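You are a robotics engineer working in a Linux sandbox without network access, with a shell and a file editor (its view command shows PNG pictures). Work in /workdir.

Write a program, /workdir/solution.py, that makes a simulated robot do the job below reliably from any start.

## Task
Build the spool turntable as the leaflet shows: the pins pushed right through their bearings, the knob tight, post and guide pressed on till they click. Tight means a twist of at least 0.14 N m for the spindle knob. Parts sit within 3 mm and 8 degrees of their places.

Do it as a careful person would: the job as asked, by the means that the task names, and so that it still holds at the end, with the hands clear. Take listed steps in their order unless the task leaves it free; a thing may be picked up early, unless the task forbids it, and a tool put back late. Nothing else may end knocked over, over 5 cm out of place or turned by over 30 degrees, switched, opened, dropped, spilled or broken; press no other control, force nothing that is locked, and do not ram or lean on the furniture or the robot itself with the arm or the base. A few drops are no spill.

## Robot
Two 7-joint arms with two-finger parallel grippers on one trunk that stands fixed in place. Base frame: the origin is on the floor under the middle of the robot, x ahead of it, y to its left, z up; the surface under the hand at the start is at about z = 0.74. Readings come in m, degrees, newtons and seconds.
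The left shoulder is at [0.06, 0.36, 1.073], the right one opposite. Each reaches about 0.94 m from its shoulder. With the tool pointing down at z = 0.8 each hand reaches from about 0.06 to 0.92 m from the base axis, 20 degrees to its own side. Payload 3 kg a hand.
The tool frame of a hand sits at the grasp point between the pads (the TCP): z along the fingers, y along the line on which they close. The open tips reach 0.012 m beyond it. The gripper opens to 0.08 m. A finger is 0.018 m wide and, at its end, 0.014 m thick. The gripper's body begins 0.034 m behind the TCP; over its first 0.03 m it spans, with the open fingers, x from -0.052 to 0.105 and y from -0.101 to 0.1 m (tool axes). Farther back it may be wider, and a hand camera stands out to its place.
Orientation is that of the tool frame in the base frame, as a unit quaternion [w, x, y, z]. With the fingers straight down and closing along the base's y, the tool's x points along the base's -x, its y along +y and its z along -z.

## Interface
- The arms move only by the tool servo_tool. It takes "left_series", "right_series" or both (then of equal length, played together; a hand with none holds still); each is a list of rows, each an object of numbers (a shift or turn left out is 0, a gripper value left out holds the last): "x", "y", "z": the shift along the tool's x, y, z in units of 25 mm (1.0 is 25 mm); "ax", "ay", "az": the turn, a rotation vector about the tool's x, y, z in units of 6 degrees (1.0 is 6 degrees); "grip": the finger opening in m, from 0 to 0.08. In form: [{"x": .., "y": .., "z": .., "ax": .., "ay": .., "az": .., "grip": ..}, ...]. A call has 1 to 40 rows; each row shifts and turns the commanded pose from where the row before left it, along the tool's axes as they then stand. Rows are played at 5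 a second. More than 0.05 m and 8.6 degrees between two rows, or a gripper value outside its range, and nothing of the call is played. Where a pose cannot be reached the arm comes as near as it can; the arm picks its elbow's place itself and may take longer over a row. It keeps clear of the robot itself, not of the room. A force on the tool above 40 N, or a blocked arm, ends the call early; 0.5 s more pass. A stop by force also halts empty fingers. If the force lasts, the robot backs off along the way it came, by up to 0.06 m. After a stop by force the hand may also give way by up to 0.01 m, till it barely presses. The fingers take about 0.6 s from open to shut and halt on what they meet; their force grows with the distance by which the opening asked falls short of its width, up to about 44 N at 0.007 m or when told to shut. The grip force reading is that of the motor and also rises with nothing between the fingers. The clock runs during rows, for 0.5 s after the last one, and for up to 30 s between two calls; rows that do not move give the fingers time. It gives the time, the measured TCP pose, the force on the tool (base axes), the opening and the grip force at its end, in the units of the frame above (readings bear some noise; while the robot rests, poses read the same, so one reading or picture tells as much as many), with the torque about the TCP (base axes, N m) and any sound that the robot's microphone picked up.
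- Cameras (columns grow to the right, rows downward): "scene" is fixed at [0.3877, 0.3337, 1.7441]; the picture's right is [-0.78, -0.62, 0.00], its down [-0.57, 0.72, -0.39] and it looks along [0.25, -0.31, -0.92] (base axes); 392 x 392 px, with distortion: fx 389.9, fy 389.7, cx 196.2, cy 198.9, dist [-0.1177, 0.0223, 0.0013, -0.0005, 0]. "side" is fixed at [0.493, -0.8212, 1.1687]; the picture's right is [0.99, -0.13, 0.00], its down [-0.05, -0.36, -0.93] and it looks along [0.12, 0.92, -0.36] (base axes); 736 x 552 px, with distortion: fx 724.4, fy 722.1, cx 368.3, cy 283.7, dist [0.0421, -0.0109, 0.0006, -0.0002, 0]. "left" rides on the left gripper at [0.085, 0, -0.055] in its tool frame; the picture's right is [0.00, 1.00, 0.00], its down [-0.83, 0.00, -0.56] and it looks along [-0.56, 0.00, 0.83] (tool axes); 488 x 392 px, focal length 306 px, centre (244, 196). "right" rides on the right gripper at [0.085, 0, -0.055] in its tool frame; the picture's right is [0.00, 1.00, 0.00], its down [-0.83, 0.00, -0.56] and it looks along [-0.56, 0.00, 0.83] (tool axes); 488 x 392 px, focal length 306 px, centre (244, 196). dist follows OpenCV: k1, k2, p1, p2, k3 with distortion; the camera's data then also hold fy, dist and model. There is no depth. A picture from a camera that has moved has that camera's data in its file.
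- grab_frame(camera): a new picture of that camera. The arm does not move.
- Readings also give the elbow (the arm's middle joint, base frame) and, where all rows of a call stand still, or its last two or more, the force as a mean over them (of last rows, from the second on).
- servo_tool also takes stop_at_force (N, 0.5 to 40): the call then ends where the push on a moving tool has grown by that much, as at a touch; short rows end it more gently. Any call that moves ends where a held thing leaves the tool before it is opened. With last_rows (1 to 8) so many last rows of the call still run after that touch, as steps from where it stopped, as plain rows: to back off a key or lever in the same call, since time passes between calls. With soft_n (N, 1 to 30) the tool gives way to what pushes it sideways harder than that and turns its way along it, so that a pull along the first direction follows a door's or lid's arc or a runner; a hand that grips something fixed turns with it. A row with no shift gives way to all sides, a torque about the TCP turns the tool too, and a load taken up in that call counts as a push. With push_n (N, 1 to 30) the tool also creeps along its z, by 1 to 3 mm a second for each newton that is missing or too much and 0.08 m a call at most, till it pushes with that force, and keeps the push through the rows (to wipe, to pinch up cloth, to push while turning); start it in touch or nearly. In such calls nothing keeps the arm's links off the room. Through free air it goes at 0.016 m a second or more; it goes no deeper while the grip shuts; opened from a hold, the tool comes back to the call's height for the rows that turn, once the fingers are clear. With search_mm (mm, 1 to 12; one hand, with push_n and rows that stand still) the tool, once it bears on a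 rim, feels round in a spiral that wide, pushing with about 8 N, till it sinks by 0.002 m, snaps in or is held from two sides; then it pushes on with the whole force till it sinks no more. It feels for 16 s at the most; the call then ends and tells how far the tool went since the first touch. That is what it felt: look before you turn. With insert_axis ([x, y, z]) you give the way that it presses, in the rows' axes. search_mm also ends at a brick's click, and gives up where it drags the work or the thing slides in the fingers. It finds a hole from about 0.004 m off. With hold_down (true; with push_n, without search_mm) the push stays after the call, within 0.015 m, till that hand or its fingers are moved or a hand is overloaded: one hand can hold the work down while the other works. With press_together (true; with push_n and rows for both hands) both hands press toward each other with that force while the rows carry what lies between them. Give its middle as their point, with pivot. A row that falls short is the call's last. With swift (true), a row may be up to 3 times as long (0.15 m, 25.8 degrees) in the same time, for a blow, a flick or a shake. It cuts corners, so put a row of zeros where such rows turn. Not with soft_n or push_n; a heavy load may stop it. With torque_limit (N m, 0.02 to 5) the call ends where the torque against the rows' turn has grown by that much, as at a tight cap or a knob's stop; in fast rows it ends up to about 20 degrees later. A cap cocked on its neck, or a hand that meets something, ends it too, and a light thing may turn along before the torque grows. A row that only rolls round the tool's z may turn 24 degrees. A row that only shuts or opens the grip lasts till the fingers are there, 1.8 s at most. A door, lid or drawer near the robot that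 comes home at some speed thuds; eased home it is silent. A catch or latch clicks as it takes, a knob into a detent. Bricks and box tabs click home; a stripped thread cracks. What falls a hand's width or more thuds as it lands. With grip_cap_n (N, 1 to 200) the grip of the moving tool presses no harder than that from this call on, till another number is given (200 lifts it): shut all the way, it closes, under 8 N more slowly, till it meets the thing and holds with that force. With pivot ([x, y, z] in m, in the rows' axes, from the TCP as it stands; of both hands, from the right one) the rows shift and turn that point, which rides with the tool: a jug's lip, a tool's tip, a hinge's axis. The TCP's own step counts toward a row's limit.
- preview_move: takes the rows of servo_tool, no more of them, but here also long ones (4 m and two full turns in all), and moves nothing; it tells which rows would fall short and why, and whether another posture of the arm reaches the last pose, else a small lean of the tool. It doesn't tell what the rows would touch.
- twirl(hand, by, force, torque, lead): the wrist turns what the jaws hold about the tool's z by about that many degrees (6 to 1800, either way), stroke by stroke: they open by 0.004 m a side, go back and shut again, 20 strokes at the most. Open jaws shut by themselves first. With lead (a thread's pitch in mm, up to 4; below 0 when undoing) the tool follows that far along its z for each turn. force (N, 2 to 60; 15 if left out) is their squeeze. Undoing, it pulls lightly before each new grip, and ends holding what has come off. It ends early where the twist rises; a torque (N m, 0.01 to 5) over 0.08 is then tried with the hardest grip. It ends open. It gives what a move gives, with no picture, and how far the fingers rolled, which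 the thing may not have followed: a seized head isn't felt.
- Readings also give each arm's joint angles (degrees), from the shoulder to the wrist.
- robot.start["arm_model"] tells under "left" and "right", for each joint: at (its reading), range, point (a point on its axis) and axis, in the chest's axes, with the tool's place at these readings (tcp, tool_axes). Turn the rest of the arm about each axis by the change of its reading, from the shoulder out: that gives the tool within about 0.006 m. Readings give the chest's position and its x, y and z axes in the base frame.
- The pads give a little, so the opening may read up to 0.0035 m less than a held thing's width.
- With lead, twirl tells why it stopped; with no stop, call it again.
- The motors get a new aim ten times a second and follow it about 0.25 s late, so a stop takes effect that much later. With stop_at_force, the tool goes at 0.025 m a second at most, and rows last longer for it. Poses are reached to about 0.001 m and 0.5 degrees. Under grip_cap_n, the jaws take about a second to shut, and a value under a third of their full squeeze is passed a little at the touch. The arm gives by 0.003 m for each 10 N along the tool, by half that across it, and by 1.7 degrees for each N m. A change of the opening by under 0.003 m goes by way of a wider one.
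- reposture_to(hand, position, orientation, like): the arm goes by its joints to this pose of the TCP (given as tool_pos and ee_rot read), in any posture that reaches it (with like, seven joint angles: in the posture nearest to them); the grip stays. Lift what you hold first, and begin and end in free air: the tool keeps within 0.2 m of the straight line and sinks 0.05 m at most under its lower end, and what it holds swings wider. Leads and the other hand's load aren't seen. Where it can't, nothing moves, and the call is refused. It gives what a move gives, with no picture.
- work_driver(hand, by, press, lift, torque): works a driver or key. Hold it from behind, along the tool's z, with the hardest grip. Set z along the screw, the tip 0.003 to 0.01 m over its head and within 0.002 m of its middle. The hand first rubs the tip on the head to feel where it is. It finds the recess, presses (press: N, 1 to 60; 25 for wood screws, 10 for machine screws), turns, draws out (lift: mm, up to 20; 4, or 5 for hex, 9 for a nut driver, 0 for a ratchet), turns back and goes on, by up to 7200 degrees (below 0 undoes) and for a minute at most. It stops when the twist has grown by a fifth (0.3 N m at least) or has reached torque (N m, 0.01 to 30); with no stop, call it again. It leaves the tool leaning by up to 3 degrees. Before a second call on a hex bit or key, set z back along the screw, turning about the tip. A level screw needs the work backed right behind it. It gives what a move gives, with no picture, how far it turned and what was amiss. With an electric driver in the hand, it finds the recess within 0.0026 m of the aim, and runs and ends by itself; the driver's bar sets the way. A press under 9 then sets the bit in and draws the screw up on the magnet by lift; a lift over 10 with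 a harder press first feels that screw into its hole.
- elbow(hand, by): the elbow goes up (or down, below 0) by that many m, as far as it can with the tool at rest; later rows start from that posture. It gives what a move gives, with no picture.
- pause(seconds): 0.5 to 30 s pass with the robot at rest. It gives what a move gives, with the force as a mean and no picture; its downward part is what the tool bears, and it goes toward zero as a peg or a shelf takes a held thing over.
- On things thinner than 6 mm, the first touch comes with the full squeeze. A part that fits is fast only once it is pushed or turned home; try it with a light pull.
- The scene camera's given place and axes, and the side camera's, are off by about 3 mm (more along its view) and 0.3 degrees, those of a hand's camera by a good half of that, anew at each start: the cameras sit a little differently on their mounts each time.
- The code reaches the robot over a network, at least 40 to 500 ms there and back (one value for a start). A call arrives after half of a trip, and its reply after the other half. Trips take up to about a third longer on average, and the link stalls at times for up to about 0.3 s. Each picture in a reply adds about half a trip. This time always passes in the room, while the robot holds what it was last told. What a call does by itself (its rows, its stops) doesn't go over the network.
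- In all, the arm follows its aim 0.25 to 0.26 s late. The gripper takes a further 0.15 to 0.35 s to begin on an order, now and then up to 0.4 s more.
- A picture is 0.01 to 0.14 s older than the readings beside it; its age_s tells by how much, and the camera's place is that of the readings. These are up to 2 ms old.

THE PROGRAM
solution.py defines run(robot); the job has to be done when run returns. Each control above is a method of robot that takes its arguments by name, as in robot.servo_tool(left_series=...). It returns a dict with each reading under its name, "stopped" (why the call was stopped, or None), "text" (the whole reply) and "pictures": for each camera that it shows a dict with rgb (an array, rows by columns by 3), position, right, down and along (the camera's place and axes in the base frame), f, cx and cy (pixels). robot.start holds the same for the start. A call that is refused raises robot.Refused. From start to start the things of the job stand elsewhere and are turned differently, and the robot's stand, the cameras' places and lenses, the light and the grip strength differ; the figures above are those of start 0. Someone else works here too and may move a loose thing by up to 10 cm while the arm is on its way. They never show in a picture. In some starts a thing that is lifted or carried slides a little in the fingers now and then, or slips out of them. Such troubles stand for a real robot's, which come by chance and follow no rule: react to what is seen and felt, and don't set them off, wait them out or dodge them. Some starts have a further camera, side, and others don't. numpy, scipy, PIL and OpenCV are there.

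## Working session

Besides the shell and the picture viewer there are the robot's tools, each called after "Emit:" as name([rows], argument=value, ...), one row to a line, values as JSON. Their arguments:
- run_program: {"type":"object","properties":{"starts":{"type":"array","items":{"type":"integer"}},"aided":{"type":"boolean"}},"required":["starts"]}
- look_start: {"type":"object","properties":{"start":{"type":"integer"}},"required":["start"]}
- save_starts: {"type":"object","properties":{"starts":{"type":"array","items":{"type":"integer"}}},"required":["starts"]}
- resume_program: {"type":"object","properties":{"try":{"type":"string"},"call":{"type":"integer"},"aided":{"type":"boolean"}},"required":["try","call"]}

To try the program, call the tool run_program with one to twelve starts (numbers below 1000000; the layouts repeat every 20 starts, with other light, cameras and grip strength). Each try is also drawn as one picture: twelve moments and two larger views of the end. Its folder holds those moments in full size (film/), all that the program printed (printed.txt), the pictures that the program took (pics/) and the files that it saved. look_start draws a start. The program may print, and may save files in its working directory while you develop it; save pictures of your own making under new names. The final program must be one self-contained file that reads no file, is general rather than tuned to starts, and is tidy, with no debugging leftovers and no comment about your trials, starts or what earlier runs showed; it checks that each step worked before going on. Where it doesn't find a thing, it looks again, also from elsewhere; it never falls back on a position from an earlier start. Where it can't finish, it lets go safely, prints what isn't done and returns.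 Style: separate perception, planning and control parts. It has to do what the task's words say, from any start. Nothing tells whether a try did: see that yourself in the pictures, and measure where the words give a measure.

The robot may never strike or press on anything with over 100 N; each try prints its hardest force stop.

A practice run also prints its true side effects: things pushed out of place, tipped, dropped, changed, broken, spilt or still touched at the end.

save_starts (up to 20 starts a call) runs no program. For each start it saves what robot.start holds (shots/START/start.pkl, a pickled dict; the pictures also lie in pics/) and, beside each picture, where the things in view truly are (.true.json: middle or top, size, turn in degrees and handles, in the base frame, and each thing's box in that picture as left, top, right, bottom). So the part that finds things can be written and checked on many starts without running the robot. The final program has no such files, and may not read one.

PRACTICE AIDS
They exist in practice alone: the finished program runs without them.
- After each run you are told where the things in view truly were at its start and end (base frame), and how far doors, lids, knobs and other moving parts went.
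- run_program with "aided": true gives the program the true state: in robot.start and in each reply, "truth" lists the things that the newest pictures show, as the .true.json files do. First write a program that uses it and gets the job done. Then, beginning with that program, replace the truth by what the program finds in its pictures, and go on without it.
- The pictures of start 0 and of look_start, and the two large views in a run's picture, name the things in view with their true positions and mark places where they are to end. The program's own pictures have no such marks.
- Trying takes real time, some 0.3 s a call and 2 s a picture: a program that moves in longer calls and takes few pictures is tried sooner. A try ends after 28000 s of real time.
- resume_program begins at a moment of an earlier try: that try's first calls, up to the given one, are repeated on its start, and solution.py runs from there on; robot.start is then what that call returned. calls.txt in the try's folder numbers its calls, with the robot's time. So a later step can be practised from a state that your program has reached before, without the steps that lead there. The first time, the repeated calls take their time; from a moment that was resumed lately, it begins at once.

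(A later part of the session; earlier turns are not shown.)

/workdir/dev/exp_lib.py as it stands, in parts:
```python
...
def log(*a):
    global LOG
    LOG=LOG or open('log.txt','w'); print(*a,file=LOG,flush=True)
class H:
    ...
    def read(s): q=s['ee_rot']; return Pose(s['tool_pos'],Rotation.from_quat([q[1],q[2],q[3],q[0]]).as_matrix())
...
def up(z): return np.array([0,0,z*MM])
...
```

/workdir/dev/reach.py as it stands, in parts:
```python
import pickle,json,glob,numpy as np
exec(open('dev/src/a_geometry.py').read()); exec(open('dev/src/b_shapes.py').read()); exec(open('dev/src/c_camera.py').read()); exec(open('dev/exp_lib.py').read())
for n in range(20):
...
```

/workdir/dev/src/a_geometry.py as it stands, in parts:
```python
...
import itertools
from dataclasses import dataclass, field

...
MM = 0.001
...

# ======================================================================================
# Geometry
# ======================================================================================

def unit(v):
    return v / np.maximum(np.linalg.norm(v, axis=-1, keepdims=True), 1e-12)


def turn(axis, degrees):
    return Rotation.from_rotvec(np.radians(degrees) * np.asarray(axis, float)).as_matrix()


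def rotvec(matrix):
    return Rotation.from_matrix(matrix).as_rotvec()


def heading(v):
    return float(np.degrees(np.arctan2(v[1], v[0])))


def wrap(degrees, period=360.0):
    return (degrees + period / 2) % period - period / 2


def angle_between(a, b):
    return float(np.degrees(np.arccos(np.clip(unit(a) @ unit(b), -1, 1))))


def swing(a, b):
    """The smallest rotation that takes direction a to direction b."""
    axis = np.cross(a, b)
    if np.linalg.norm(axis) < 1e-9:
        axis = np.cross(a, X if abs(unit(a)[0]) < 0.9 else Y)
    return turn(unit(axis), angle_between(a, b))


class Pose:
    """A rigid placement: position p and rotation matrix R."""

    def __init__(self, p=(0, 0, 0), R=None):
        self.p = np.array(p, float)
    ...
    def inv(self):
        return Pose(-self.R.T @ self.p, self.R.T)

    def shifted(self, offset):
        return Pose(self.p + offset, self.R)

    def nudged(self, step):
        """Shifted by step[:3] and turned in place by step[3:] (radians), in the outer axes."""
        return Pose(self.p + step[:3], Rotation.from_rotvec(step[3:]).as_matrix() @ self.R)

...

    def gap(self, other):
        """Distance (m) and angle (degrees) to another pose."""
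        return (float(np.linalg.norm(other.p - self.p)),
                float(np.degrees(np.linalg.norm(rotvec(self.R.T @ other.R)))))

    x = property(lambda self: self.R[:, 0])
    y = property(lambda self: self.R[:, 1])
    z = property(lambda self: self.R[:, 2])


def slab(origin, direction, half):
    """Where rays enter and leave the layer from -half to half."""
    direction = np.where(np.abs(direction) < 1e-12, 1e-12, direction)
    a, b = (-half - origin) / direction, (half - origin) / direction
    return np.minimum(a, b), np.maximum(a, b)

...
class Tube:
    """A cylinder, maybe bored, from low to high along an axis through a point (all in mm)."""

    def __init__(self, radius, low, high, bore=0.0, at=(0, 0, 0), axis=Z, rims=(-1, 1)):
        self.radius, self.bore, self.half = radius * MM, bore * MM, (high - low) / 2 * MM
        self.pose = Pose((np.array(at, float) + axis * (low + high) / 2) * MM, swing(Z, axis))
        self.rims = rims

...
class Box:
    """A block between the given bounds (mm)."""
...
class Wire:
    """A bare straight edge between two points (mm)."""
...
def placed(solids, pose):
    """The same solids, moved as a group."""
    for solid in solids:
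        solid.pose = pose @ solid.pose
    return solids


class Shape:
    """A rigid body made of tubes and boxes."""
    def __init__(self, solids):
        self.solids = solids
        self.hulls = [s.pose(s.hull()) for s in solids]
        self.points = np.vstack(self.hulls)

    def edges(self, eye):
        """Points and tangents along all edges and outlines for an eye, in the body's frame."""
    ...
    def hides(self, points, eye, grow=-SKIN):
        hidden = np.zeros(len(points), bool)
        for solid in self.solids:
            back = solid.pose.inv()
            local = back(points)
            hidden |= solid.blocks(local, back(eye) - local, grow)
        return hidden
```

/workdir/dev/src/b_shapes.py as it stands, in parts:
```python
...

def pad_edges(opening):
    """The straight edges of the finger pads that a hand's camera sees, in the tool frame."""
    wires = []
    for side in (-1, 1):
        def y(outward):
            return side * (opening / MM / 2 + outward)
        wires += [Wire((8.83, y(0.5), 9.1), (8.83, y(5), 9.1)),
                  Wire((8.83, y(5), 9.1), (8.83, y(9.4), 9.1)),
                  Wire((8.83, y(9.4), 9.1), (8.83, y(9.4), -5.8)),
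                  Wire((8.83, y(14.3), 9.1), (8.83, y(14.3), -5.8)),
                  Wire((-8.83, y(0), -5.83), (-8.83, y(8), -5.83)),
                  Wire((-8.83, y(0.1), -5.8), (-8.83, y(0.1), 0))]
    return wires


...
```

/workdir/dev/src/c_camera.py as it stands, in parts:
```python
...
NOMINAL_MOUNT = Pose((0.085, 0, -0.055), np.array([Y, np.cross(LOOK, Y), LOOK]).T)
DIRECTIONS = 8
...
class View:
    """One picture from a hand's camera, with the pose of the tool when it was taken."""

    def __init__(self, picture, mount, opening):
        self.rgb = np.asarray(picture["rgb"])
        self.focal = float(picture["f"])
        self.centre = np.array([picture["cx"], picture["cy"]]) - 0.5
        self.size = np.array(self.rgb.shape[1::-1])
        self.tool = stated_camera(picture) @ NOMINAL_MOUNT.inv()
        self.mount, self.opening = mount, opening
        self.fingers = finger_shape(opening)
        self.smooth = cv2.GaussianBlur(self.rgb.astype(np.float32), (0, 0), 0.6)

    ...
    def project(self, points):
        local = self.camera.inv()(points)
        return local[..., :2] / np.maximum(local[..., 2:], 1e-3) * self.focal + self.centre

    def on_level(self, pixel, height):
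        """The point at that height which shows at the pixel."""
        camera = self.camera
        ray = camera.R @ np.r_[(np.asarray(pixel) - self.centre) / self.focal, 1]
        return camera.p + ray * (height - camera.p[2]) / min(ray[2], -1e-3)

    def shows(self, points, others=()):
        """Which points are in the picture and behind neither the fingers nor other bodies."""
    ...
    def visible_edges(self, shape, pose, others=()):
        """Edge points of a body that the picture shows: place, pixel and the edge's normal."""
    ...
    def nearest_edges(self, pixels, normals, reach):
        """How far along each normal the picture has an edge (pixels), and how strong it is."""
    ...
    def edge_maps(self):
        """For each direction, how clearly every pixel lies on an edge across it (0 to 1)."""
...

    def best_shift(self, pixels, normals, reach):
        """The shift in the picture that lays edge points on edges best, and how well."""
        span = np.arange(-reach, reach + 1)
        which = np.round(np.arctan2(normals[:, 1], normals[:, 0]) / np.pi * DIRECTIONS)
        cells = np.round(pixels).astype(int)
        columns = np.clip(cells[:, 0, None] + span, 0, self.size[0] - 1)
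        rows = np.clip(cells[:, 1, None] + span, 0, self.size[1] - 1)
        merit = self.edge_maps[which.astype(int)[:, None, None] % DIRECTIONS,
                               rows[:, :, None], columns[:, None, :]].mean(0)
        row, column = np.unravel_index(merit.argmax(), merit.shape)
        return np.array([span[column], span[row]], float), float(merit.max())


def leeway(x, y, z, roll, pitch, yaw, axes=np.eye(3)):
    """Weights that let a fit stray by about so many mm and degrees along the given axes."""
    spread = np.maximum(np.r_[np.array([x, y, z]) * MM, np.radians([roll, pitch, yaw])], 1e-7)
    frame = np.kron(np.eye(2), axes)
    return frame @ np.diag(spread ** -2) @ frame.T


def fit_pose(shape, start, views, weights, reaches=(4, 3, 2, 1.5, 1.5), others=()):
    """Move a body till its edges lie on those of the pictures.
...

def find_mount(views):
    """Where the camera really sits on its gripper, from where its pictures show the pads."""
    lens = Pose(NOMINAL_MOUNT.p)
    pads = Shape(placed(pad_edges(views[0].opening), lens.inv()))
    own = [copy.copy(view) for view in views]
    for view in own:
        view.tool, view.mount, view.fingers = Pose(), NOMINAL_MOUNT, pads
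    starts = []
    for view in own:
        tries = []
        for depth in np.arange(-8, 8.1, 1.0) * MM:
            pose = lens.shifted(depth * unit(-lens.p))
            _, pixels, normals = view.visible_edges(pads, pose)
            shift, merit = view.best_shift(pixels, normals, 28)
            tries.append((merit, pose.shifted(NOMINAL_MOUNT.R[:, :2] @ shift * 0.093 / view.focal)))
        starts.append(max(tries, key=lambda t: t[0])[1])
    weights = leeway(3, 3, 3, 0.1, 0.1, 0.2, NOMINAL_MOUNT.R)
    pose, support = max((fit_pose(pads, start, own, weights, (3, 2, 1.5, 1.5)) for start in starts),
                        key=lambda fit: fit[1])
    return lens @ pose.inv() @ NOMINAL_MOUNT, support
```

```bash
cd /workdir; cp -r dev/src dev/src_old; python3 - <<'E'
import re
s=open('dev/src/a_geometry.py').read()
s=s.replace("from dataclasses import dataclass, field","from dataclasses import dataclass, replace")
s=s.replace('''    """The same solids, moved as a group."""
    for solid in solids:
        solid.pose = pose @ solid.pose
    return solids
''','''    """Copies of the solids, moved as a group."""
    copies = [copy.copy(solid) for solid in solids]
    for solid in copies:
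        solid.pose = pose @ solid.pose
    return copies
''')
s=s.replace('''    z = property(lambda self: self.R[:, 2])
''','''    z = property(lambda self: self.R[:, 2])
    yaw = property(lambda self: wrap(heading(self.y) - 90))


def at(x=0.0, y=0.0, z=0.0, yaw=0.0):
    """An upright pose, given in mm and degrees."""
    return Pose(np.array([x, y, z]) * MM, turn(Z, yaw))
''')
s=s.replace('''    def nudged(self, step):''','''    def raised(self, millimetres):
        return self.shifted(millimetres * MM * Z)

    def nudged(self, step):''')
s=s.replace("at=(0, 0, 0), axis=Z","through=(0, 0, 0), axis=Z").replace("np.array(at, float)","np.array(through, float)")
s=s.replace('''        self.points = np.vstack(self.hulls)
''','''        self.points = np.vstack(self.hulls)
        self.middle = (self.points.min(0) + self.points.max(0)) / 2
''')
open('dev/src/a_geometry.py','w').write(s)
s=open('dev/src/b_shapes.py').read()
tail=s[s.index('def pad_edges'):]
head='''

# ======================================================================================
# The kit and the gripper (mm). A part's frame lies on the floor under it, with z up.
# ======================================================================================

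FORK_ANGLES = (60, 180, 300)
FORK_RADIUS = 52.1
AXLE_HEIGHT = 22.0
DISC_TOP = 7.7
SOCKET_RADIUS = 122.05
SPINDLE_TOP = 64.6


def base_solids():
    solids = [Tube(77.9, 0, DISC_TOP, rims=(1,)),
              Wire((77, -15.85, DISC_TOP), (131, -15.85, DISC_TOP)),
              Wire((77, 15.85, DISC_TOP), (131, 15.85, DISC_TOP)),
              Wire((138, -10, DISC_TOP), (138, 10, DISC_TOP)),
              Tube(10.85, DISC_TOP, 20.8, 5.2, through=(SOCKET_RADIUS, 0, 0)),
              Tube(8.85, DISC_TOP, 30.4), Tube(3.8, 30.4, 63.7)]
    fork = []
    for side in (-1, 1):
        low, high = sorted((FORK_RADIUS + side * 4.1, FORK_RADIUS + side * 10.37))
        fork += [Tube(7.35, low, high, 4.8, through=(0, 0, AXLE_HEIGHT), axis=X),
                 Box((low, high), (-6.35, 6.35), (DISC_TOP, 17)),
                 Box((FORK_RADIUS - 4, FORK_RADIUS + 4), (side * 10, side * 12.45),
                     (DISC_TOP, 15.4))]
    return solids + [solid for angle in FORK_ANGLES for solid in placed(fork, at(yaw=angle))]


def around(solids, step):
    return [solid for angle in range(0, 360, step) for solid in placed(solids, at(yaw=angle))]


@dataclass(frozen=True)
class Colour:
    hue: float
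    spread: float
    palest: float
    richest: float = 1.0


CREAM, GREY = Colour(42, 15, 0.09, 0.4), Colour(0, 180, 0.0, 0.2)
RED, ORANGE, YELLOW = Colour(-2, 13, 0.3), Colour(22, 9, 0.4), Colour(44, 9, 0.45)
GREEN, TEAL = Colour(131, 20, 0.25), Colour(188, 15, 0.3)


@dataclass(frozen=True)
class Part:
    """A kind of part, as it stands or lies: how it looks and how it is taken."""
    name: str
    shape: Shape
    colour: Colour
    period: float           # it looks the same after so many degrees about z; 0 if round
    grip_point: tuple       # where the TCP goes
    width: float            # what the jaws read when they hold it
    grip_step: float = 15   # degrees between the ways round that the jaws can take it
    grip_phase: float = 0
    coloured: float = 0.6   # the least share of its outline that shows its colour


BEARING_SOLIDS = [Tube(10.85, -3.5, 3.5, 4.25), Tube(9.3, -3.5, 3.5, 5.7)]
BASE = Part("base", Shape(base_solids()), CREAM, 360, (0, 0, 48), 7, coloured=0.4)
ROLLER = Part("upright bearing", Shape(placed(BEARING_SOLIDS, Pose(11 * MM * Z, turn(X, 90)))),
              GREY, 180, (0, 0, 22), 6.8, 180, coloured=0.3)
BEARING = Part("flat bearing", Shape(placed(BEARING_SOLIDS, at(z=3.5))),
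               RED, 0, (0, 0, 13), 21.5, coloured=0.08)
PIN = Part("pin", Shape([Box((-6.65, 6.65), (-6.65, 6.65), (0.35, 13.65)),
                         Tube(3.8, 6.65, 27, through=(0, 0, 7), axis=X)]),
           YELLOW, 360, (-3, 0, 14.5), 13.3, 180)
PLATTER = Part("platter", Shape([Tube(80, 0, 4.8, 43, rims=(1,)), Tube(17.9, 4.8, 13, 5.5, rims=()),
                                 Tube(17.9, 13, 20, 12.3, rims=(1,))]
                                + around([Wire((18, y, 4.8), (42, y, 4.8)) for y in (-4, 4)], 60)),
               TEAL, 60, (0, 0, 21), 35.4, 60, 30)
COLLAR = Part("collar", Shape([Tube(25.5, 0.3, 13.7, 18.8)]), ORANGE, 0, (0, 0, 15), 50.4)
KNOB = Part("knob", Shape([Tube(13.1, 0, 12.9, 4.15)]
                          + around([Box((12.6, 14.8), (-2.7, 2.7), (0, 12.9))], 45)),
            GREEN, 45, (0, 0, 15.5), 28.8, 45, 22.5)
POST = Part("post", Shape([Tube(7.5, 13.3, 49.8), Tube(5, 49.8, 61.8), Tube(5, 1.2, 13.3)]),
            GREY, 0, (0, 0, 44), 14.1)
GUIDE = Part("guide", Shape([Tube(9.4, 0.2, 16.6),
                             Tube(8.85, -3.85, 3.85, 4.6, through=(0, 0, 23.3), axis=X)]),
             RED, 180, (0, 0, 17), 17.9)


'''
open('dev/src/b_shapes.py','w').write(head+tail)
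s=open('dev/src/c_camera.py').read()
s=s.replace("def __init__(self, picture, mount, opening):","def __init__(self, picture, opening, mount=NOMINAL_MOUNT, cast=1.0):")
s=s.replace('''        self.smooth = cv2.GaussianBlur(self.rgb.astype(np.float32), (0, 0), 0.6)''','''        self.smooth = cv2.GaussianBlur((self.rgb / cast).astype(np.float32), (0, 0), 0.6)''')
s=s.replace('''    def on_level(self, pixel, height):
        """The point at that height which shows at the pixel."""
        camera = self.camera
        ray = camera.R @ np.r_[(np.asarray(pixel) - self.centre) / self.focal, 1]
        return camera.p + ray * (height - camera.p[2]) / min(ray[2], -1e-3)
''','''    def rays(self, pixels):
        flat = (np.asarray(pixels) - self.centre) / self.focal
        return flat @ self.camera.R[:, :2].T + self.camera.z

    def on_level(self, pixels, height):
        """The points at that height which show at the pixels."""
        eye, rays = self.camera.p, self.rays(pixels)
        return eye + rays * (height - eye[2]) / np.minimum(rays[..., 2:], -1e-3)

    @functools.cached_property
    def hsv(self):
        return cv2.cvtColor(self.smooth, cv2.COLOR_RGB2HSV)

    def mask(self, colour):
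        hue, richness, light = np.moveaxis(self.hsv, 2, 0)
        return ((np.abs(wrap(hue - colour.hue)) <= colour.spread) & (light > 12)
                & (richness >= colour.palest) & (richness <= colour.richest))

    def covered(self, pixels, shape, pose, grow=0.0):
        """Which of the pixels a body covers."""
        back, eye = pose.inv(), self.camera.p
        return shape.hides(back(eye + self.rays(pixels)), back(eye), grow)
''')
s=s.replace('''def find_mount(views):''','''def colour_cast(view):
    """The camera's tint, from the pale things in its picture."""
    pixels = view.smooth.reshape(-1, 3)
    light = pixels.mean(1)
    pale = (light > np.median(light)) & (np.ptp(pixels, axis=1) < 0.3 * light)
    return np.median(pixels[pale] / light[pale, None], axis=0) if pale.any() else 1.0


def find_mount(views):''')
open('dev/src/c_camera.py','w').write(s)
E
cat > dev/src/d_find.py <<'E'


# ======================================================================================
# Perception: finding things
# ======================================================================================

@dataclass
class Sighting:
    pose: Pose
    score: float


def colour_share(view, part, pose, others=()):
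    """The share of a body's unhidden outline in which the picture has the part's colour."""
    corners = view.project(pose(part.shape.points))
    low, high = np.clip([corners.min(0), corners.max(0)], 0, view.size - 1)
    pixels = np.stack(np.meshgrid(*np.linspace(low, high, 24).T), -1).reshape(-1, 2)
    inside = view.covered(pixels, part.shape, pose, -0.5 * MM)
    for shape, place in [(view.fingers, view.tool), *others]:
        inside &= ~view.covered(pixels, shape, place)
    columns, rows = np.round(pixels[inside]).astype(int).T
    return float(view.mask(part.colour)[rows, columns].mean()) if inside.sum() > 10 else 0.0


def rate(view, part, pose):
    """How well a picture bears out a part that lies in the open at this pose (0 to 1)."""
    _, pixels, normals = view.visible_edges(part.shape, pose)
    if len(pixels) < 15 or colour_share(view, part, pose) < part.coloured:
        return 0.0
    gaps, strengths = view.nearest_edges(pixels, normals, 1.5)
    found = pixels + gaps[:, None] * normals
    clear = np.sqrt(view.edge_merit(found, normals, 0)[:, 0, 0])
    in_sight = view.shows(pose(part.shape.points)).mean()
    return float(np.mean(clear * (np.abs(gaps) < 1) * (strengths > 0)) * min(1, in_sight / 0.8))


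def slide_onto_edges(view, part, pose, reach):
    """The level shift of a part that lays its edges on those of the picture best."""
    _, pixels, normals = view.visible_edges(part.shape, pose)
    if len(pixels) < 15:
        return Sighting(pose, 0.0)
    shift, merit = view.best_shift(pixels, normals, reach)
    middle = pose(part.shape.solids[0].pose.p)
    return Sighting(pose.shifted(view.on_level(view.project(middle) + shift, middle[2]) - middle),
                    merit)


def best(sightings):
    return max(sightings, key=lambda sighting: sighting.score)


def distinct(sightings, apart=12 * MM):
    kept = []
    for sighting in sorted(sightings, key=lambda sighting: -sighting.score):
        if all(sighting.pose.gap(other.pose)[0] > apart for other in kept):
            kept.append(sighting)
    return kept


def detect(view, part, floor, wanted):
    """All places in a picture that look like the part, best first. wanted(point) narrows them."""
    tile = 25
    marks = view.mask(part.colour)
    if part.colour == GREY:
        marks &= view.edge_maps.max(0) > 0.4
    if part.colour != CREAM:
        marks = cv2.dilate(cv2.medianBlur(marks.astype(np.uint8), 3), np.ones((tile, tile)))
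    marks = cv2.morphologyEx(marks.astype(np.uint8), cv2.MORPH_CLOSE, np.ones((tile, tile)))
    seeds = np.argwhere(marks[tile // 2::tile, tile // 2::tile])[:, ::-1] * tile + tile // 2
    middle = part.shape.solids[0].pose.p
    rough_yaws = range(0, part.period, 20) if part.grip_step == 180 else [0]
    rough = [best(slide_onto_edges(view, part, Pose(spot - middle, turn(Z, yaw)), tile // 2 + 1)
                  for yaw in rough_yaws)
             for spot in view.on_level(seeds, floor + middle[2]) if wanted(spot)]
    span = np.hypot(*part.shape.points[:, :2].T).max()
    yaws = np.arange(0, max(part.period, 1), min(np.degrees(5 * MM / span), 7.5))
    found = []
    for guess in distinct(rough)[:2 if span > 0.05 else 14]:
        pose = slide_onto_edges(view, part, guess.pose, 6).pose
        pose = best(slide_onto_edges(view, part, pose @ at(yaw=yaw), 3) for yaw in yaws).pose
        pose, _ = fit_pose(part.shape, pose, [view], leeway(5, 5, 2, 0, 0, 8 * bool(part.period)),
                           (3, 2, 1.5))
        if wanted(pose.p):
            found.append(Sighting(pose, rate(view, part, pose)))
    return distinct(found)


def clutter(view, part, pose):
    """Points on the floor where the picture shows the edge of something other than the part."""
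    light = np.log(cv2.medianBlur(view.rgb, 5).mean(2, dtype=np.float32) + 10)
    light = cv2.GaussianBlur(light, (0, 0), 1)
    slope = np.hypot(cv2.Sobel(light, -1, 1, 0), cv2.Sobel(light, -1, 0, 1)) / 8
    pixels = np.argwhere(slope[::2, ::2] > 0.05)[:, ::-1] * 2
    pixels = pixels[~view.covered(pixels, part.shape, pose, 2.5 * MM)
                    & ~view.covered(pixels, view.fingers, view.tool, 3 * MM)]
    return view.on_level(pixels, pose.p[2] + 4 * MM)


def stereo_points(first, second):
    """Corners of one picture, placed in space by where a like picture shows them."""
    greys = [view.smooth.mean(2) for view in (first, second)]
    patch = np.stack(np.meshgrid(np.arange(-4, 5), np.arange(-4, 5)), -1).reshape(-1, 2)

    def patches(grey, pixels):
        grid = (pixels[:, None] + patch).astype(np.float32)
        values = cv2.remap(grey, grid[..., 0], grid[..., 1], cv2.INTER_LINEAR)
        return unit(values - values.mean(1, keepdims=True))

    points = []
    for corner in cv2.goodFeaturesToTrack(greys[0], 900, 0.01, 4):
        line = first.camera.p + first.rays(corner) / np.linspace(1.2, 6, 500)[:, None]
        likeness = patches(greys[1], second.project(line)) @ patches(greys[0], corner)[0]
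        if likeness.max() > 0.88:
            points.append(line[likeness.argmax()])
    return np.reshape(points, (-1, 3))


class Leaflet:
    """The sheet that leans behind the work, with the room under it, as an obstacle."""

    def __init__(self, points):
        self.origin = points.mean(0)
        normal = np.linalg.svd(points - self.origin)[2][2]
        self.normal = normal * np.sign(normal[2])
        self.across = unit(np.cross(Z, self.normal))
        spread = (points - self.origin) @ self.across
        self.ends = np.percentile(spread, (1, 99)) + np.array([-0.035, 0.035])

    def clearance(self, points):
        offsets = np.atleast_2d(points) - self.origin
        spread = offsets @ self.across
        return float(np.max([offsets @ self.normal, self.ends[0] - spread, spread - self.ends[1]],
                            axis=0).min())


def find_leaflet(views, table):
    """The leaning plane that holds most of what stands out above the table, if there is one."""
    points = np.vstack([stereo_points(*pair) for pair in zip(views, views[1:])])
    points = points[points[:, 2] > table + 0.02]
    sheet = points[:0]
    for yaw, lean in itertools.product(range(-50, 51, 2), range(20, 41, 4)):
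        depths = points @ (turn(Z, yaw) @ turn(Y, lean) @ X)
        near = np.abs(depths[:, None] - depths) < 5 * MM
        if len(points) and near.sum(1).max() > len(sheet):
            sheet = points[near[near.sum(1).argmax()]]
    return Leaflet(sheet) if len(sheet) >= 30 else None
E
python3 - <<'E'
s=open('dev/src/c_camera.py').read()
a=s.index('    def best_shift'); b=s.index('def leeway')
s=s[:a]+'''    def edge_merit(self, pixels, normals, reach):
        """For each edge point and each shift within reach, how clearly it lies on a like edge."""
        span = np.arange(-reach, reach + 1)
        which = np.round(np.arctan2(normals[:, 1], normals[:, 0]) / np.pi * DIRECTIONS)
        cells = np.round(pixels).astype(int)
        columns = np.clip(cells[:, 0, None] + span, 0, self.size[0] - 1)
        rows = np.clip(cells[:, 1, None] + span, 0, self.size[1] - 1)
        return self.edge_maps[which.astype(int)[:, None, None] % DIRECTIONS,
                              rows[:, :, None], columns[:, None, :]]

    def best_shift(self, pixels, normals, reach):
        """The shift in the picture that lays edge points on edges best, and how well."""
        merit = self.edge_merit(pixels, normals, reach).mean(0)
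        row, column = np.unravel_index(merit.argmax(), merit.shape)
        return np.array([column, row], float) - reach, float(merit.max())


'''+s[b:]
open('dev/src/c_camera.py','w').write(s)
E
cat > dev/off.py <<'E'
import glob,os,pickle,time,sys
for _f in sorted(glob.glob('/workdir/dev/src/*.py')): exec(compile(open(_f).read(),_f,'exec'))
np.set_printoptions(suppress=True,linewidth=200,precision=2)
def tposes(truth):
    T={}
    for t in truth:
        n=t['name'].split()[-1]
        if 'yaw' not in t: continue
        c=np.array(t['centre']); Rz=turn(Z,t['yaw']); foot=np.r_[c[:2],t['foot_top_z'][0]]
        if n=='base': P=Pose(foot-Rz@[.030,0,0],Rz)
        elif n=='pin': P=Pose(c+Rz@[.0105,0,-.007],Rz@turn(Z,180))
        elif n=='bearing': n='roller' if t['tilt']>45 else 'bearing'; P=Pose(c-[0,0,.011 if n=='roller' else .0035],Rz)
        elif n=='knob': P=Pose(foot,turn(Z,t['yaw']+9))
        else: P=Pose(foot,Rz)
        T.setdefault(n,[]).append(P)
    return T
PARTS=dict(base=BASE,roller=ROLLER,bearing=BEARING,pin=PIN,platter=PLATTER,collar=COLLAR,knob=KNOB,post=POST,guide=GUIDE)
def views016(d):
    fs=sorted(glob.glob(d+'/*.pkl')); out={}; T={}
    for i,f in enumerate(fs):
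        p,mp,mR,w,tr=pickle.load(open(f,'rb')); n=f.split('/')[-1][4:-4]
        if n in('sl0','sr0'):
            cast=colour_cast(View(p,w)); _,mp,mR,_,_=pickle.load(open(fs[i+2],'rb'))
        for t in tr: T[(t['name'],tuple(t['centre']))]=t
        out[n]=View(p,w,Pose(mp,mR),cast)
    return out,tposes(T.values())
E
cat > dev/t_det.py <<'E'
exec(open('/workdir/dev/off.py').read())
from collections import defaultdict
from multiprocessing import Pool
def job(d):
    V,T=views016(d); res=[]
    t=time.time(); lf=find_leaflet([V['sl1'],V['sl2']],0.74); L=T['leaflet'][0]
    corners=L(np.array([[-.21,-.0965,0],[.21,-.0965,0]]))
    msg=f"{d[-2:]} leaflet t={time.time()-t:.1f} n={lf.normal} corner depth {((corners-lf.origin)@lf.normal/MM).round()} ends {((np.sort((corners-lf.origin)@lf.across)-lf.ends)/MM).round()}"
    wanted=lambda p:0.25<p[0]<0.95 and abs(p[1])<0.7 and lf.clearance(p)>0
    for k in (sys.argv[1:] or PARTS):
        for n in (['sr0','sr3'] if k in('platter','collar','knob') else ['sl2'] if k=='base' else ['sl0','sl3'])+['c_'+dict(roller='bearing',bearing='flat').get(k,k)]:
            if n not in V: continue
            v=V[n]; t=time.time(); S=detect(v,PARTS[k],0.743,wanted); t=time.time()-t
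            tp=[]
            for P in T.get(k,[]):
                m=[s for s in S if s.pose.gap(P)[0]<0.012]
                S=[s for s in S if s.pose.gap(P)[0]>=0.012]
                if v.shows(P(PARTS[k].shape.points)).all(): tp.append((m[0].score if m else 0, abs(wrap(m[0].pose.yaw-P.yaw,PARTS[k].period or 1)) if m else 0))
            res.append((k,n[0],d[-2:]+n,tp,S[0].score if S else 0,t))
    return msg,res
R=defaultdict(list)
for msg,res in Pool(2).map(job,sorted(glob.glob('runs/016_*'))):
    if not sys.argv[1:]: print(msg)
    for r in res: R[r[:2]].append(r[2:])
for k,rs in R.items():
    tp=sorted((round(s,2),r[0]) for r in rs for s,y in r[1]); fp=sorted(((round(r[2],2),r[0]) for r in rs),reverse=True)
    print(k,len(tp),'low',tp[:3],'med',tp[len(tp)//2][0],'fp',fp[:3],'yaw',round(max(y for r in rs for s,y in r[1])),'t',round(max(r[3] for r in rs),1))
E
OMP_NUM_THREADS=1 python3 dev/t_det.py | tr -d "'"
```

```text
multiprocessing.pool.RemoteTraceback: 
"""
Traceback (most recent call last):
  File "/workdir/dev/t_det.py", line 6, in job
    t=time.time(); lf=find_leaflet([V['sl1'],V['sl2']],0.74); L=T['leaflet'][0]
                                                                ~^^^^^^^^^^^
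KeyError: 'leaflet'
"""

The above exception was the direct cause of the following exception:

Traceback (most recent call last):
  File "/workdir/dev/t_det.py", line 22, in <module>
    for msg,res in Pool(2).map(job,sorted(glob.glob('runs/016_*'))):
                   ~~~~~~~~~~~^^^^^^^^^^^^^^^^^^^^^^^^^^^^^^^^^^^^^
KeyError: 'leaflet'
```

```bash
cd /workdir; sed -i "s/L=T\['leaflet'\]\[0\]/L=T.get('leaflet',[Pose()])[0]/" dev/t_det.py; OMP_NUM_THREADS=1 python3 dev/t_det.py 2>&1 | tail -32| tr -d "'"
```

```text
20 leaflet t=0.4 n=[-0.86 -0.11  0.49] corner depth [ 1. -1.] ends [ 24. -27.]
21 leaflet t=0.3 n=[-0.86 -0.08  0.5 ] corner depth [-4. -8.] ends [24. 42.]
22 leaflet t=0.4 n=[-0.83 -0.22  0.51] corner depth [544. 194.] ends [ 209. -154.]
24 leaflet t=0.4 n=[-0.86  0.12  0.5 ] corner depth [-4. -2.] ends [-19. -26.]
26 leaflet t=0.4 n=[-0.86 -0.11  0.5 ] corner depth [-5. -4.] ends [25. 46.]
27 leaflet t=0.3 n=[-0.87 -0.03  0.49] corner depth [-0. -6.] ends [35. 68.]
29 leaflet t=0.4 n=[-0.86  0.13  0.5 ] corner depth [-2. -4.] ends [ 22. -25.]
30 leaflet t=0.3 n=[-0.85  0.12  0.5 ] corner depth [-4. -6.] ends [29. 26.]
31 leaflet t=0.4 n=[-0.82  0.28  0.5 ] corner depth [-4. -5.] ends [-21. -23.]
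33 leaflet t=0.4 n=[-0.87  0.03  0.49] corner depth [ 1. -1.] ends [16. -4.]
34 leaflet t=0.4 n=[-0.85 -0.15  0.51] corner depth [-3. -2.] ends [ 24. -10.]
36 leaflet t=0.3 n=[-0.86  0.04  0.51] corner depth [-5. -3.] ends [28. 18.]
(base, s) 9 low [(0, 21sl2), (0, 33sl2), (0, 34sl2)] med 0.61 fp [(0.29, 22sl2), (0.26, 21sl2), (0.25, 29sl2)] yaw 0 t 5.9
(base, c) 9 low [(0, 21c_base), (0, 22c_base), (0, 26c_base)] med 0.55 fp [(0.25, 27c_base), (0.23, 34c_base), (0.23, 29c_base)] yaw 0 t 6.4
(roller, s) 65 low [(0, 21sl0), (0, 22sl0), (0, 22sl0)] med 0.36 fp [(0.87, 34sl0), (0.82, 27sl0), (0.82, 24sl0)] yaw 22 t 3.3
(roller, c) 29 low [(0.53, 24c_bearing), (0.53, 36c_bearing), (0.54, 36c_bearing)] med 0.67 fp [(0.51, 31c_bearing), (0.5, 33c_bearing), (0.45, 24c_bearing)] yaw 3 t 2.1
(bearing, s) 18 low [(0, 24sl0), (0.52, 36sl0), (0.64, 24sl3)] med 0.82 fp [(0.44, 22sl0), (0.44, 20sl0), (0.42, 22sl3)] yaw 0 t 0.1
(bearing, c) 12 low [(0.66, 36c_flat), (0.76, 34c_flat), (0.84, 20c_flat)] med 0.89 fp [(0.41, 22c_flat), (0.39, 21c_flat), (0.38, 26c_flat)] yaw 0 t 0.3
(pin, s) 42 low [(0.69, 34sl0), (0.7, 36sl0), (0.7, 36sl0)] med 0.79 fp [(0.35, 20sl0), (0.32, 26sl0), (0.31, 30sl3)] yaw 2 t 1.3
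(pin, c) 36 low [(0.66, 24c_pin), (0.73, 29c_pin), (0.73, 36c_pin)] med 0.81 fp [(0.36, 30c_pin), (0.35, 27c_pin), (0.34, 26c_pin)] yaw 2 t 1.6
(platter, s) 10 low [(0.73, 20sr3), (0.73, 22sr0), (0.73, 29sr0)] med 0.75 fp [(0.24, 26sr0), (0.21, 36sr0), (0.19, 30sr3)] yaw 2 t 0.4
(platter, c) 12 low [(0.74, 27c_platter), (0.75, 20c_platter), (0.75, 21c_platter)] med 0.77 fp [(0.2, 24c_platter), (0.19, 30c_platter), (0.18, 31c_platter)] yaw 3 t 0.6
(collar, s) 18 low [(0.8, 20sr3), (0.81, 20sr0), (0.85, 27sr3)] med 0.88 fp [(0.38, 24sr0), (0.34, 36sr0), (0.33, 36sr3)] yaw 0 t 0.3
(collar, c) 12 low [(0.6, 20c_collar), (0.67, 34c_collar), (0.68, 21c_collar)] med 0.71 fp [(0.4, 26c_collar), (0.38, 21c_collar), (0.32, 33c_collar)] yaw 0 t 0.3
(knob, s) 10 low [(0.49, 31sr0), (0.52, 36sr0), (0.54, 24sr0)] med 0.56 fp [(0.25, 24sr0), (0.24, 33sr0), (0.24, 22sr0)] yaw 1 t 0.5
(knob, c) 12 low [(0.54, 31c_knob), (0.57, 21c_knob), (0.57, 27c_knob)] med 0.59 fp [(0.17, 24c_knob), (0.0, 36c_knob), (0.0, 34c_knob)] yaw 1 t 0.4
(post, s) 22 low [(0.61, 24sl0), (0.62, 24sl3), (0.65, 36sl0)] med 0.72 fp [(0.7, 29sl3), (0.59, 22sl3), (0.47, 31sl3)] yaw 0 t 0.8
(post, c) 12 low [(0.53, 36c_post), (0.55, 24c_post), (0.57, 30c_post)] med 0.62 fp [(0.37, 34c_post), (0.36, 20c_post), (0.34, 31c_post)] yaw 0 t 0.7
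(guide, s) 11 low [(0.53, 36sl0), (0.56, 24sl0), (0.59, 20sl0)] med 0.64 fp [(0.0, 36sl3), (0.0, 36sl0), (0.0, 34sl3)] yaw 21 t 0.3
(guide, c) 12 low [(0.3, 27c_guide), (0.4, 34c_guide), (0.53, 36c_guide)] med 0.77 fp [(0.39, 29c_guide), (0.36, 22c_guide), (0.33, 26c_guide)] yaw 82 t 0.7
```

```bash
cd /workdir; ls; ls dev dev/src; wc -l dev/src/*.py dev/*.py; cat dev/src/a_geometry.py
```

```text
__pycache__
dev
pics
runs
shots
solution.py
start0
v
dev:
P_cam.pkl
P_cam2.pkl
P_fing.pkl
P_free.pkl
P_tcp.pkl
a.py
exp_lib.py
lg.sh
lib0.py
m_base.py
m_base2.py
m_fing.py
m_parts.py
meas.py
mk.sh
mont.py
off.py
plot.py
reach.py
src
src_old
t_col.py
t_det.py

dev/src:
a_geometry.py
b_shapes.py
c_camera.py
d_find.py
  230 dev/src/a_geometry.py
  112 dev/src/b_shapes.py
  199 dev/src/c_camera.py
  146 dev/src/d_find.py
   15 dev/a.py
   75 dev/exp_lib.py
   44 dev/lib0.py
   31 dev/m_base.py
   41 dev/m_base2.py
   50 dev/m_fing.py
   42 dev/m_parts.py
   73 dev/meas.py
   14 dev/mont.py
   26 dev/off.py
    9 dev/plot.py
   13 dev/reach.py
   23 dev/t_col.py
   27 dev/t_det.py
 1170 total
import copy
import functools
import itertools
from dataclasses import dataclass, replace

import cv2
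import numpy as np
from scipy.spatial.transform import Rotation

MM = 0.001
X, Y, Z = np.eye(3)


# ======================================================================================
# Geometry
# ======================================================================================

def unit(v):
    return v / np.maximum(np.linalg.norm(v, axis=-1, keepdims=True), 1e-12)


def turn(axis, degrees):
    return Rotation.from_rotvec(np.radians(degrees) * np.asarray(axis, float)).as_matrix()


def rotvec(matrix):
    return Rotation.from_matrix(matrix).as_rotvec()


def heading(v):
    return float(np.degrees(np.arctan2(v[1], v[0])))


def wrap(degrees, period=360.0):
    return (degrees + period / 2) % period - period / 2


def angle_between(a, b):
    return float(np.degrees(np.arccos(np.clip(unit(a) @ unit(b), -1, 1))))


def swing(a, b):
    """The smallest rotation that takes direction a to direction b."""
    axis = np.cross(a, b)
    if np.linalg.norm(axis) < 1e-9:
        axis = np.cross(a, X if abs(unit(a)[0]) < 0.9 else Y)
    return turn(unit(axis), angle_between(a, b))


class Pose:
    """A rigid placement: position p and rotation matrix R."""

    def __init__(self, p=(0, 0, 0), R=None):
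        self.p = np.array(p, float)
        self.R = np.eye(3) if R is None else np.array(R, float)

    def __matmul__(self, other):
        return Pose(self.p + self.R @ other.p, self.R @ other.R)

    def __call__(self, points):
        return np.asarray(points, float) @ self.R.T + self.p

    def inv(self):
        return Pose(-self.R.T @ self.p, self.R.T)

    def shifted(self, offset):
        return Pose(self.p + offset, self.R)

    def raised(self, millimetres):
        return self.shifted(millimetres * MM * Z)

    def nudged(self, step):
        """Shifted by step[:3] and turned in place by step[3:] (radians), in the outer axes."""
        return Pose(self.p + step[:3], Rotation.from_rotvec(step[3:]).as_matrix() @ self.R)

    def toward(self, other, share):
        return self.nudged(share * np.r_[other.p - self.p, rotvec(other.R @ self.R.T)])

    def gap(self, other):
        """Distance (m) and angle (degrees) to another pose."""
        return (float(np.linalg.norm(other.p - self.p)),
                float(np.degrees(np.linalg.norm(rotvec(self.R.T @ other.R)))))

    x = property(lambda self: self.R[:, 0])
    y = property(lambda self: self.R[:, 1])
    z = property(lambda self: self.R[:, 2])
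    yaw = property(lambda self: wrap(heading(self.y) - 90))


def at(x=0.0, y=0.0, z=0.0, yaw=0.0):
    """An upright pose, given in mm and degrees."""
    return Pose(np.array([x, y, z]) * MM, turn(Z, yaw))


def slab(origin, direction, half):
    """Where rays enter and leave the layer from -half to half."""
    direction = np.where(np.abs(direction) < 1e-12, 1e-12, direction)
    a, b = (-half - origin) / direction, (half - origin) / direction
    return np.minimum(a, b), np.maximum(a, b)


def circle_span(origin, direction, radius):
    """Where rays enter and leave an endless cylinder about z (an empty span if they miss)."""
    a = np.maximum((direction[:, :2] ** 2).sum(1), 1e-15)
    b = (origin[:, :2] * direction[:, :2]).sum(1)
    disc = b * b - a * ((origin[:, :2] ** 2).sum(1) - radius ** 2)
    root = np.sqrt(np.maximum(disc, 0))
    return np.where(disc > 0, (-b - root) / a, 1.0), np.where(disc > 0, (-b + root) / a, -1.0)


SKIN = 0.15 * MM


def sample_count(length):
    return int(np.clip(2.07 * np.sqrt(length / MM) + 0.17 * length / MM, 3, 140))


def line_samples(a, b):
    n = sample_count(np.linalg.norm(b - a))
    share = (np.arange(n)[:, None] + 1.0) / (n + 1)
    return a + share * (b - a), np.tile(unit(b - a), (n, 1))


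class Tube:
    """A cylinder, maybe bored, from low to high along an axis through a point (all in mm)."""

    def __init__(self, radius, low, high, bore=0.0, through=(0, 0, 0), axis=Z, rims=(-1, 1)):
        self.radius, self.bore, self.half = radius * MM, bore * MM, (high - low) / 2 * MM
        self.pose = Pose((np.array(through, float) + axis * (low + high) / 2) * MM, swing(Z, axis))
        self.rims = rims

    def ring(self, radius, side, count):
        a = (np.arange(count) + 0.5) * 2 * np.pi / count
        points = np.c_[radius * np.cos(a), radius * np.sin(a), np.full(count, side * self.half)]
        return points, np.c_[-np.sin(a), np.cos(a), np.zeros(count)]

    def edges(self, eye):
        found = [self.ring(r, side, sample_count(2 * np.pi * r) + 8)
                 for r in (self.radius, self.bore) if r for side in self.rims]
        reach = np.hypot(eye[0], eye[1])
        if self.half > 1.1 * MM and reach > self.radius:
            for side in (-1, 1):
                a = np.arctan2(eye[1], eye[0]) + side * np.arccos(self.radius / reach)
                flank = self.radius * np.array([np.cos(a), np.sin(a), 0])
                found.append(line_samples(flank - self.half * Z, flank + self.half * Z))
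        return found

    def blocks(self, origin, direction, grow):
        near, far = slab(origin[:, 2], direction[:, 2], max(self.half + grow, 1e-6))
        a, b = circle_span(origin, direction, self.radius + grow)
        near, far = np.maximum(np.maximum(near, a), 0), np.minimum(np.minimum(far, b), 1)
        hit = near < far
        if self.bore > max(grow, 0):
            a, b = circle_span(origin, direction, self.bore - grow)
            hit &= ~((a <= near) & (far <= b))
        return hit

    def hull(self):
        return np.vstack([self.ring(self.radius, side, 20)[0] for side in (-1, 1)])


class Box:
    """A block between the given bounds (mm)."""

    def __init__(self, xs, ys, zs):
        bounds = np.sort(np.array([xs, ys, zs], float)) * MM
        self.half = (bounds[:, 1] - bounds[:, 0]) / 2
        self.pose = Pose(bounds.mean(1))

    def edges(self, eye):
        return [line_samples(a, b) for a, b in itertools.combinations(self.hull(), 2)
                if np.count_nonzero(a != b) == 1]

    def blocks(self, origin, direction, grow):
        near, far = slab(origin, direction, self.half + grow)
        return np.maximum(near.max(1), 0) < np.minimum(far.min(1), 1)

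    def hull(self):
        return np.array(list(itertools.product((-1, 1), repeat=3))) * self.half


class Wire:
    """A bare straight edge between two points (mm)."""

    def __init__(self, a, b):
        self.ends, self.pose = np.array([a, b], float) * MM, Pose()

    def edges(self, eye):
        return [line_samples(*self.ends)]

    def blocks(self, origin, direction, grow):
        return np.zeros(len(origin), bool)

    def hull(self):
        return self.ends


def placed(solids, pose):
    """Copies of the solids, moved as a group."""
    copies = [copy.copy(solid) for solid in solids]
    for solid in copies:
        solid.pose = pose @ solid.pose
    return copies


class Shape:
    """A rigid body made of tubes and boxes."""

    def __init__(self, solids):
        self.solids = solids
        self.hulls = [s.pose(s.hull()) for s in solids]
        self.points = np.vstack(self.hulls)
        self.middle = (self.points.min(0) + self.points.max(0)) / 2

    def edges(self, eye):
        """Points and tangents along all edges and outlines for an eye, in the body's frame."""
        points, tangents = [], []
        for solid in self.solids:
            for p, t in solid.edges(solid.pose.inv()(eye)):
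                points.append(solid.pose(p))
                tangents.append(t @ solid.pose.R.T)
        return np.vstack(points), np.vstack(tangents)

    def hides(self, points, eye, grow=-SKIN):
        hidden = np.zeros(len(points), bool)
        for solid in self.solids:
            back = solid.pose.inv()
            local = back(points)
            hidden |= solid.blocks(local, back(eye) - local, grow)
        return hidden
```

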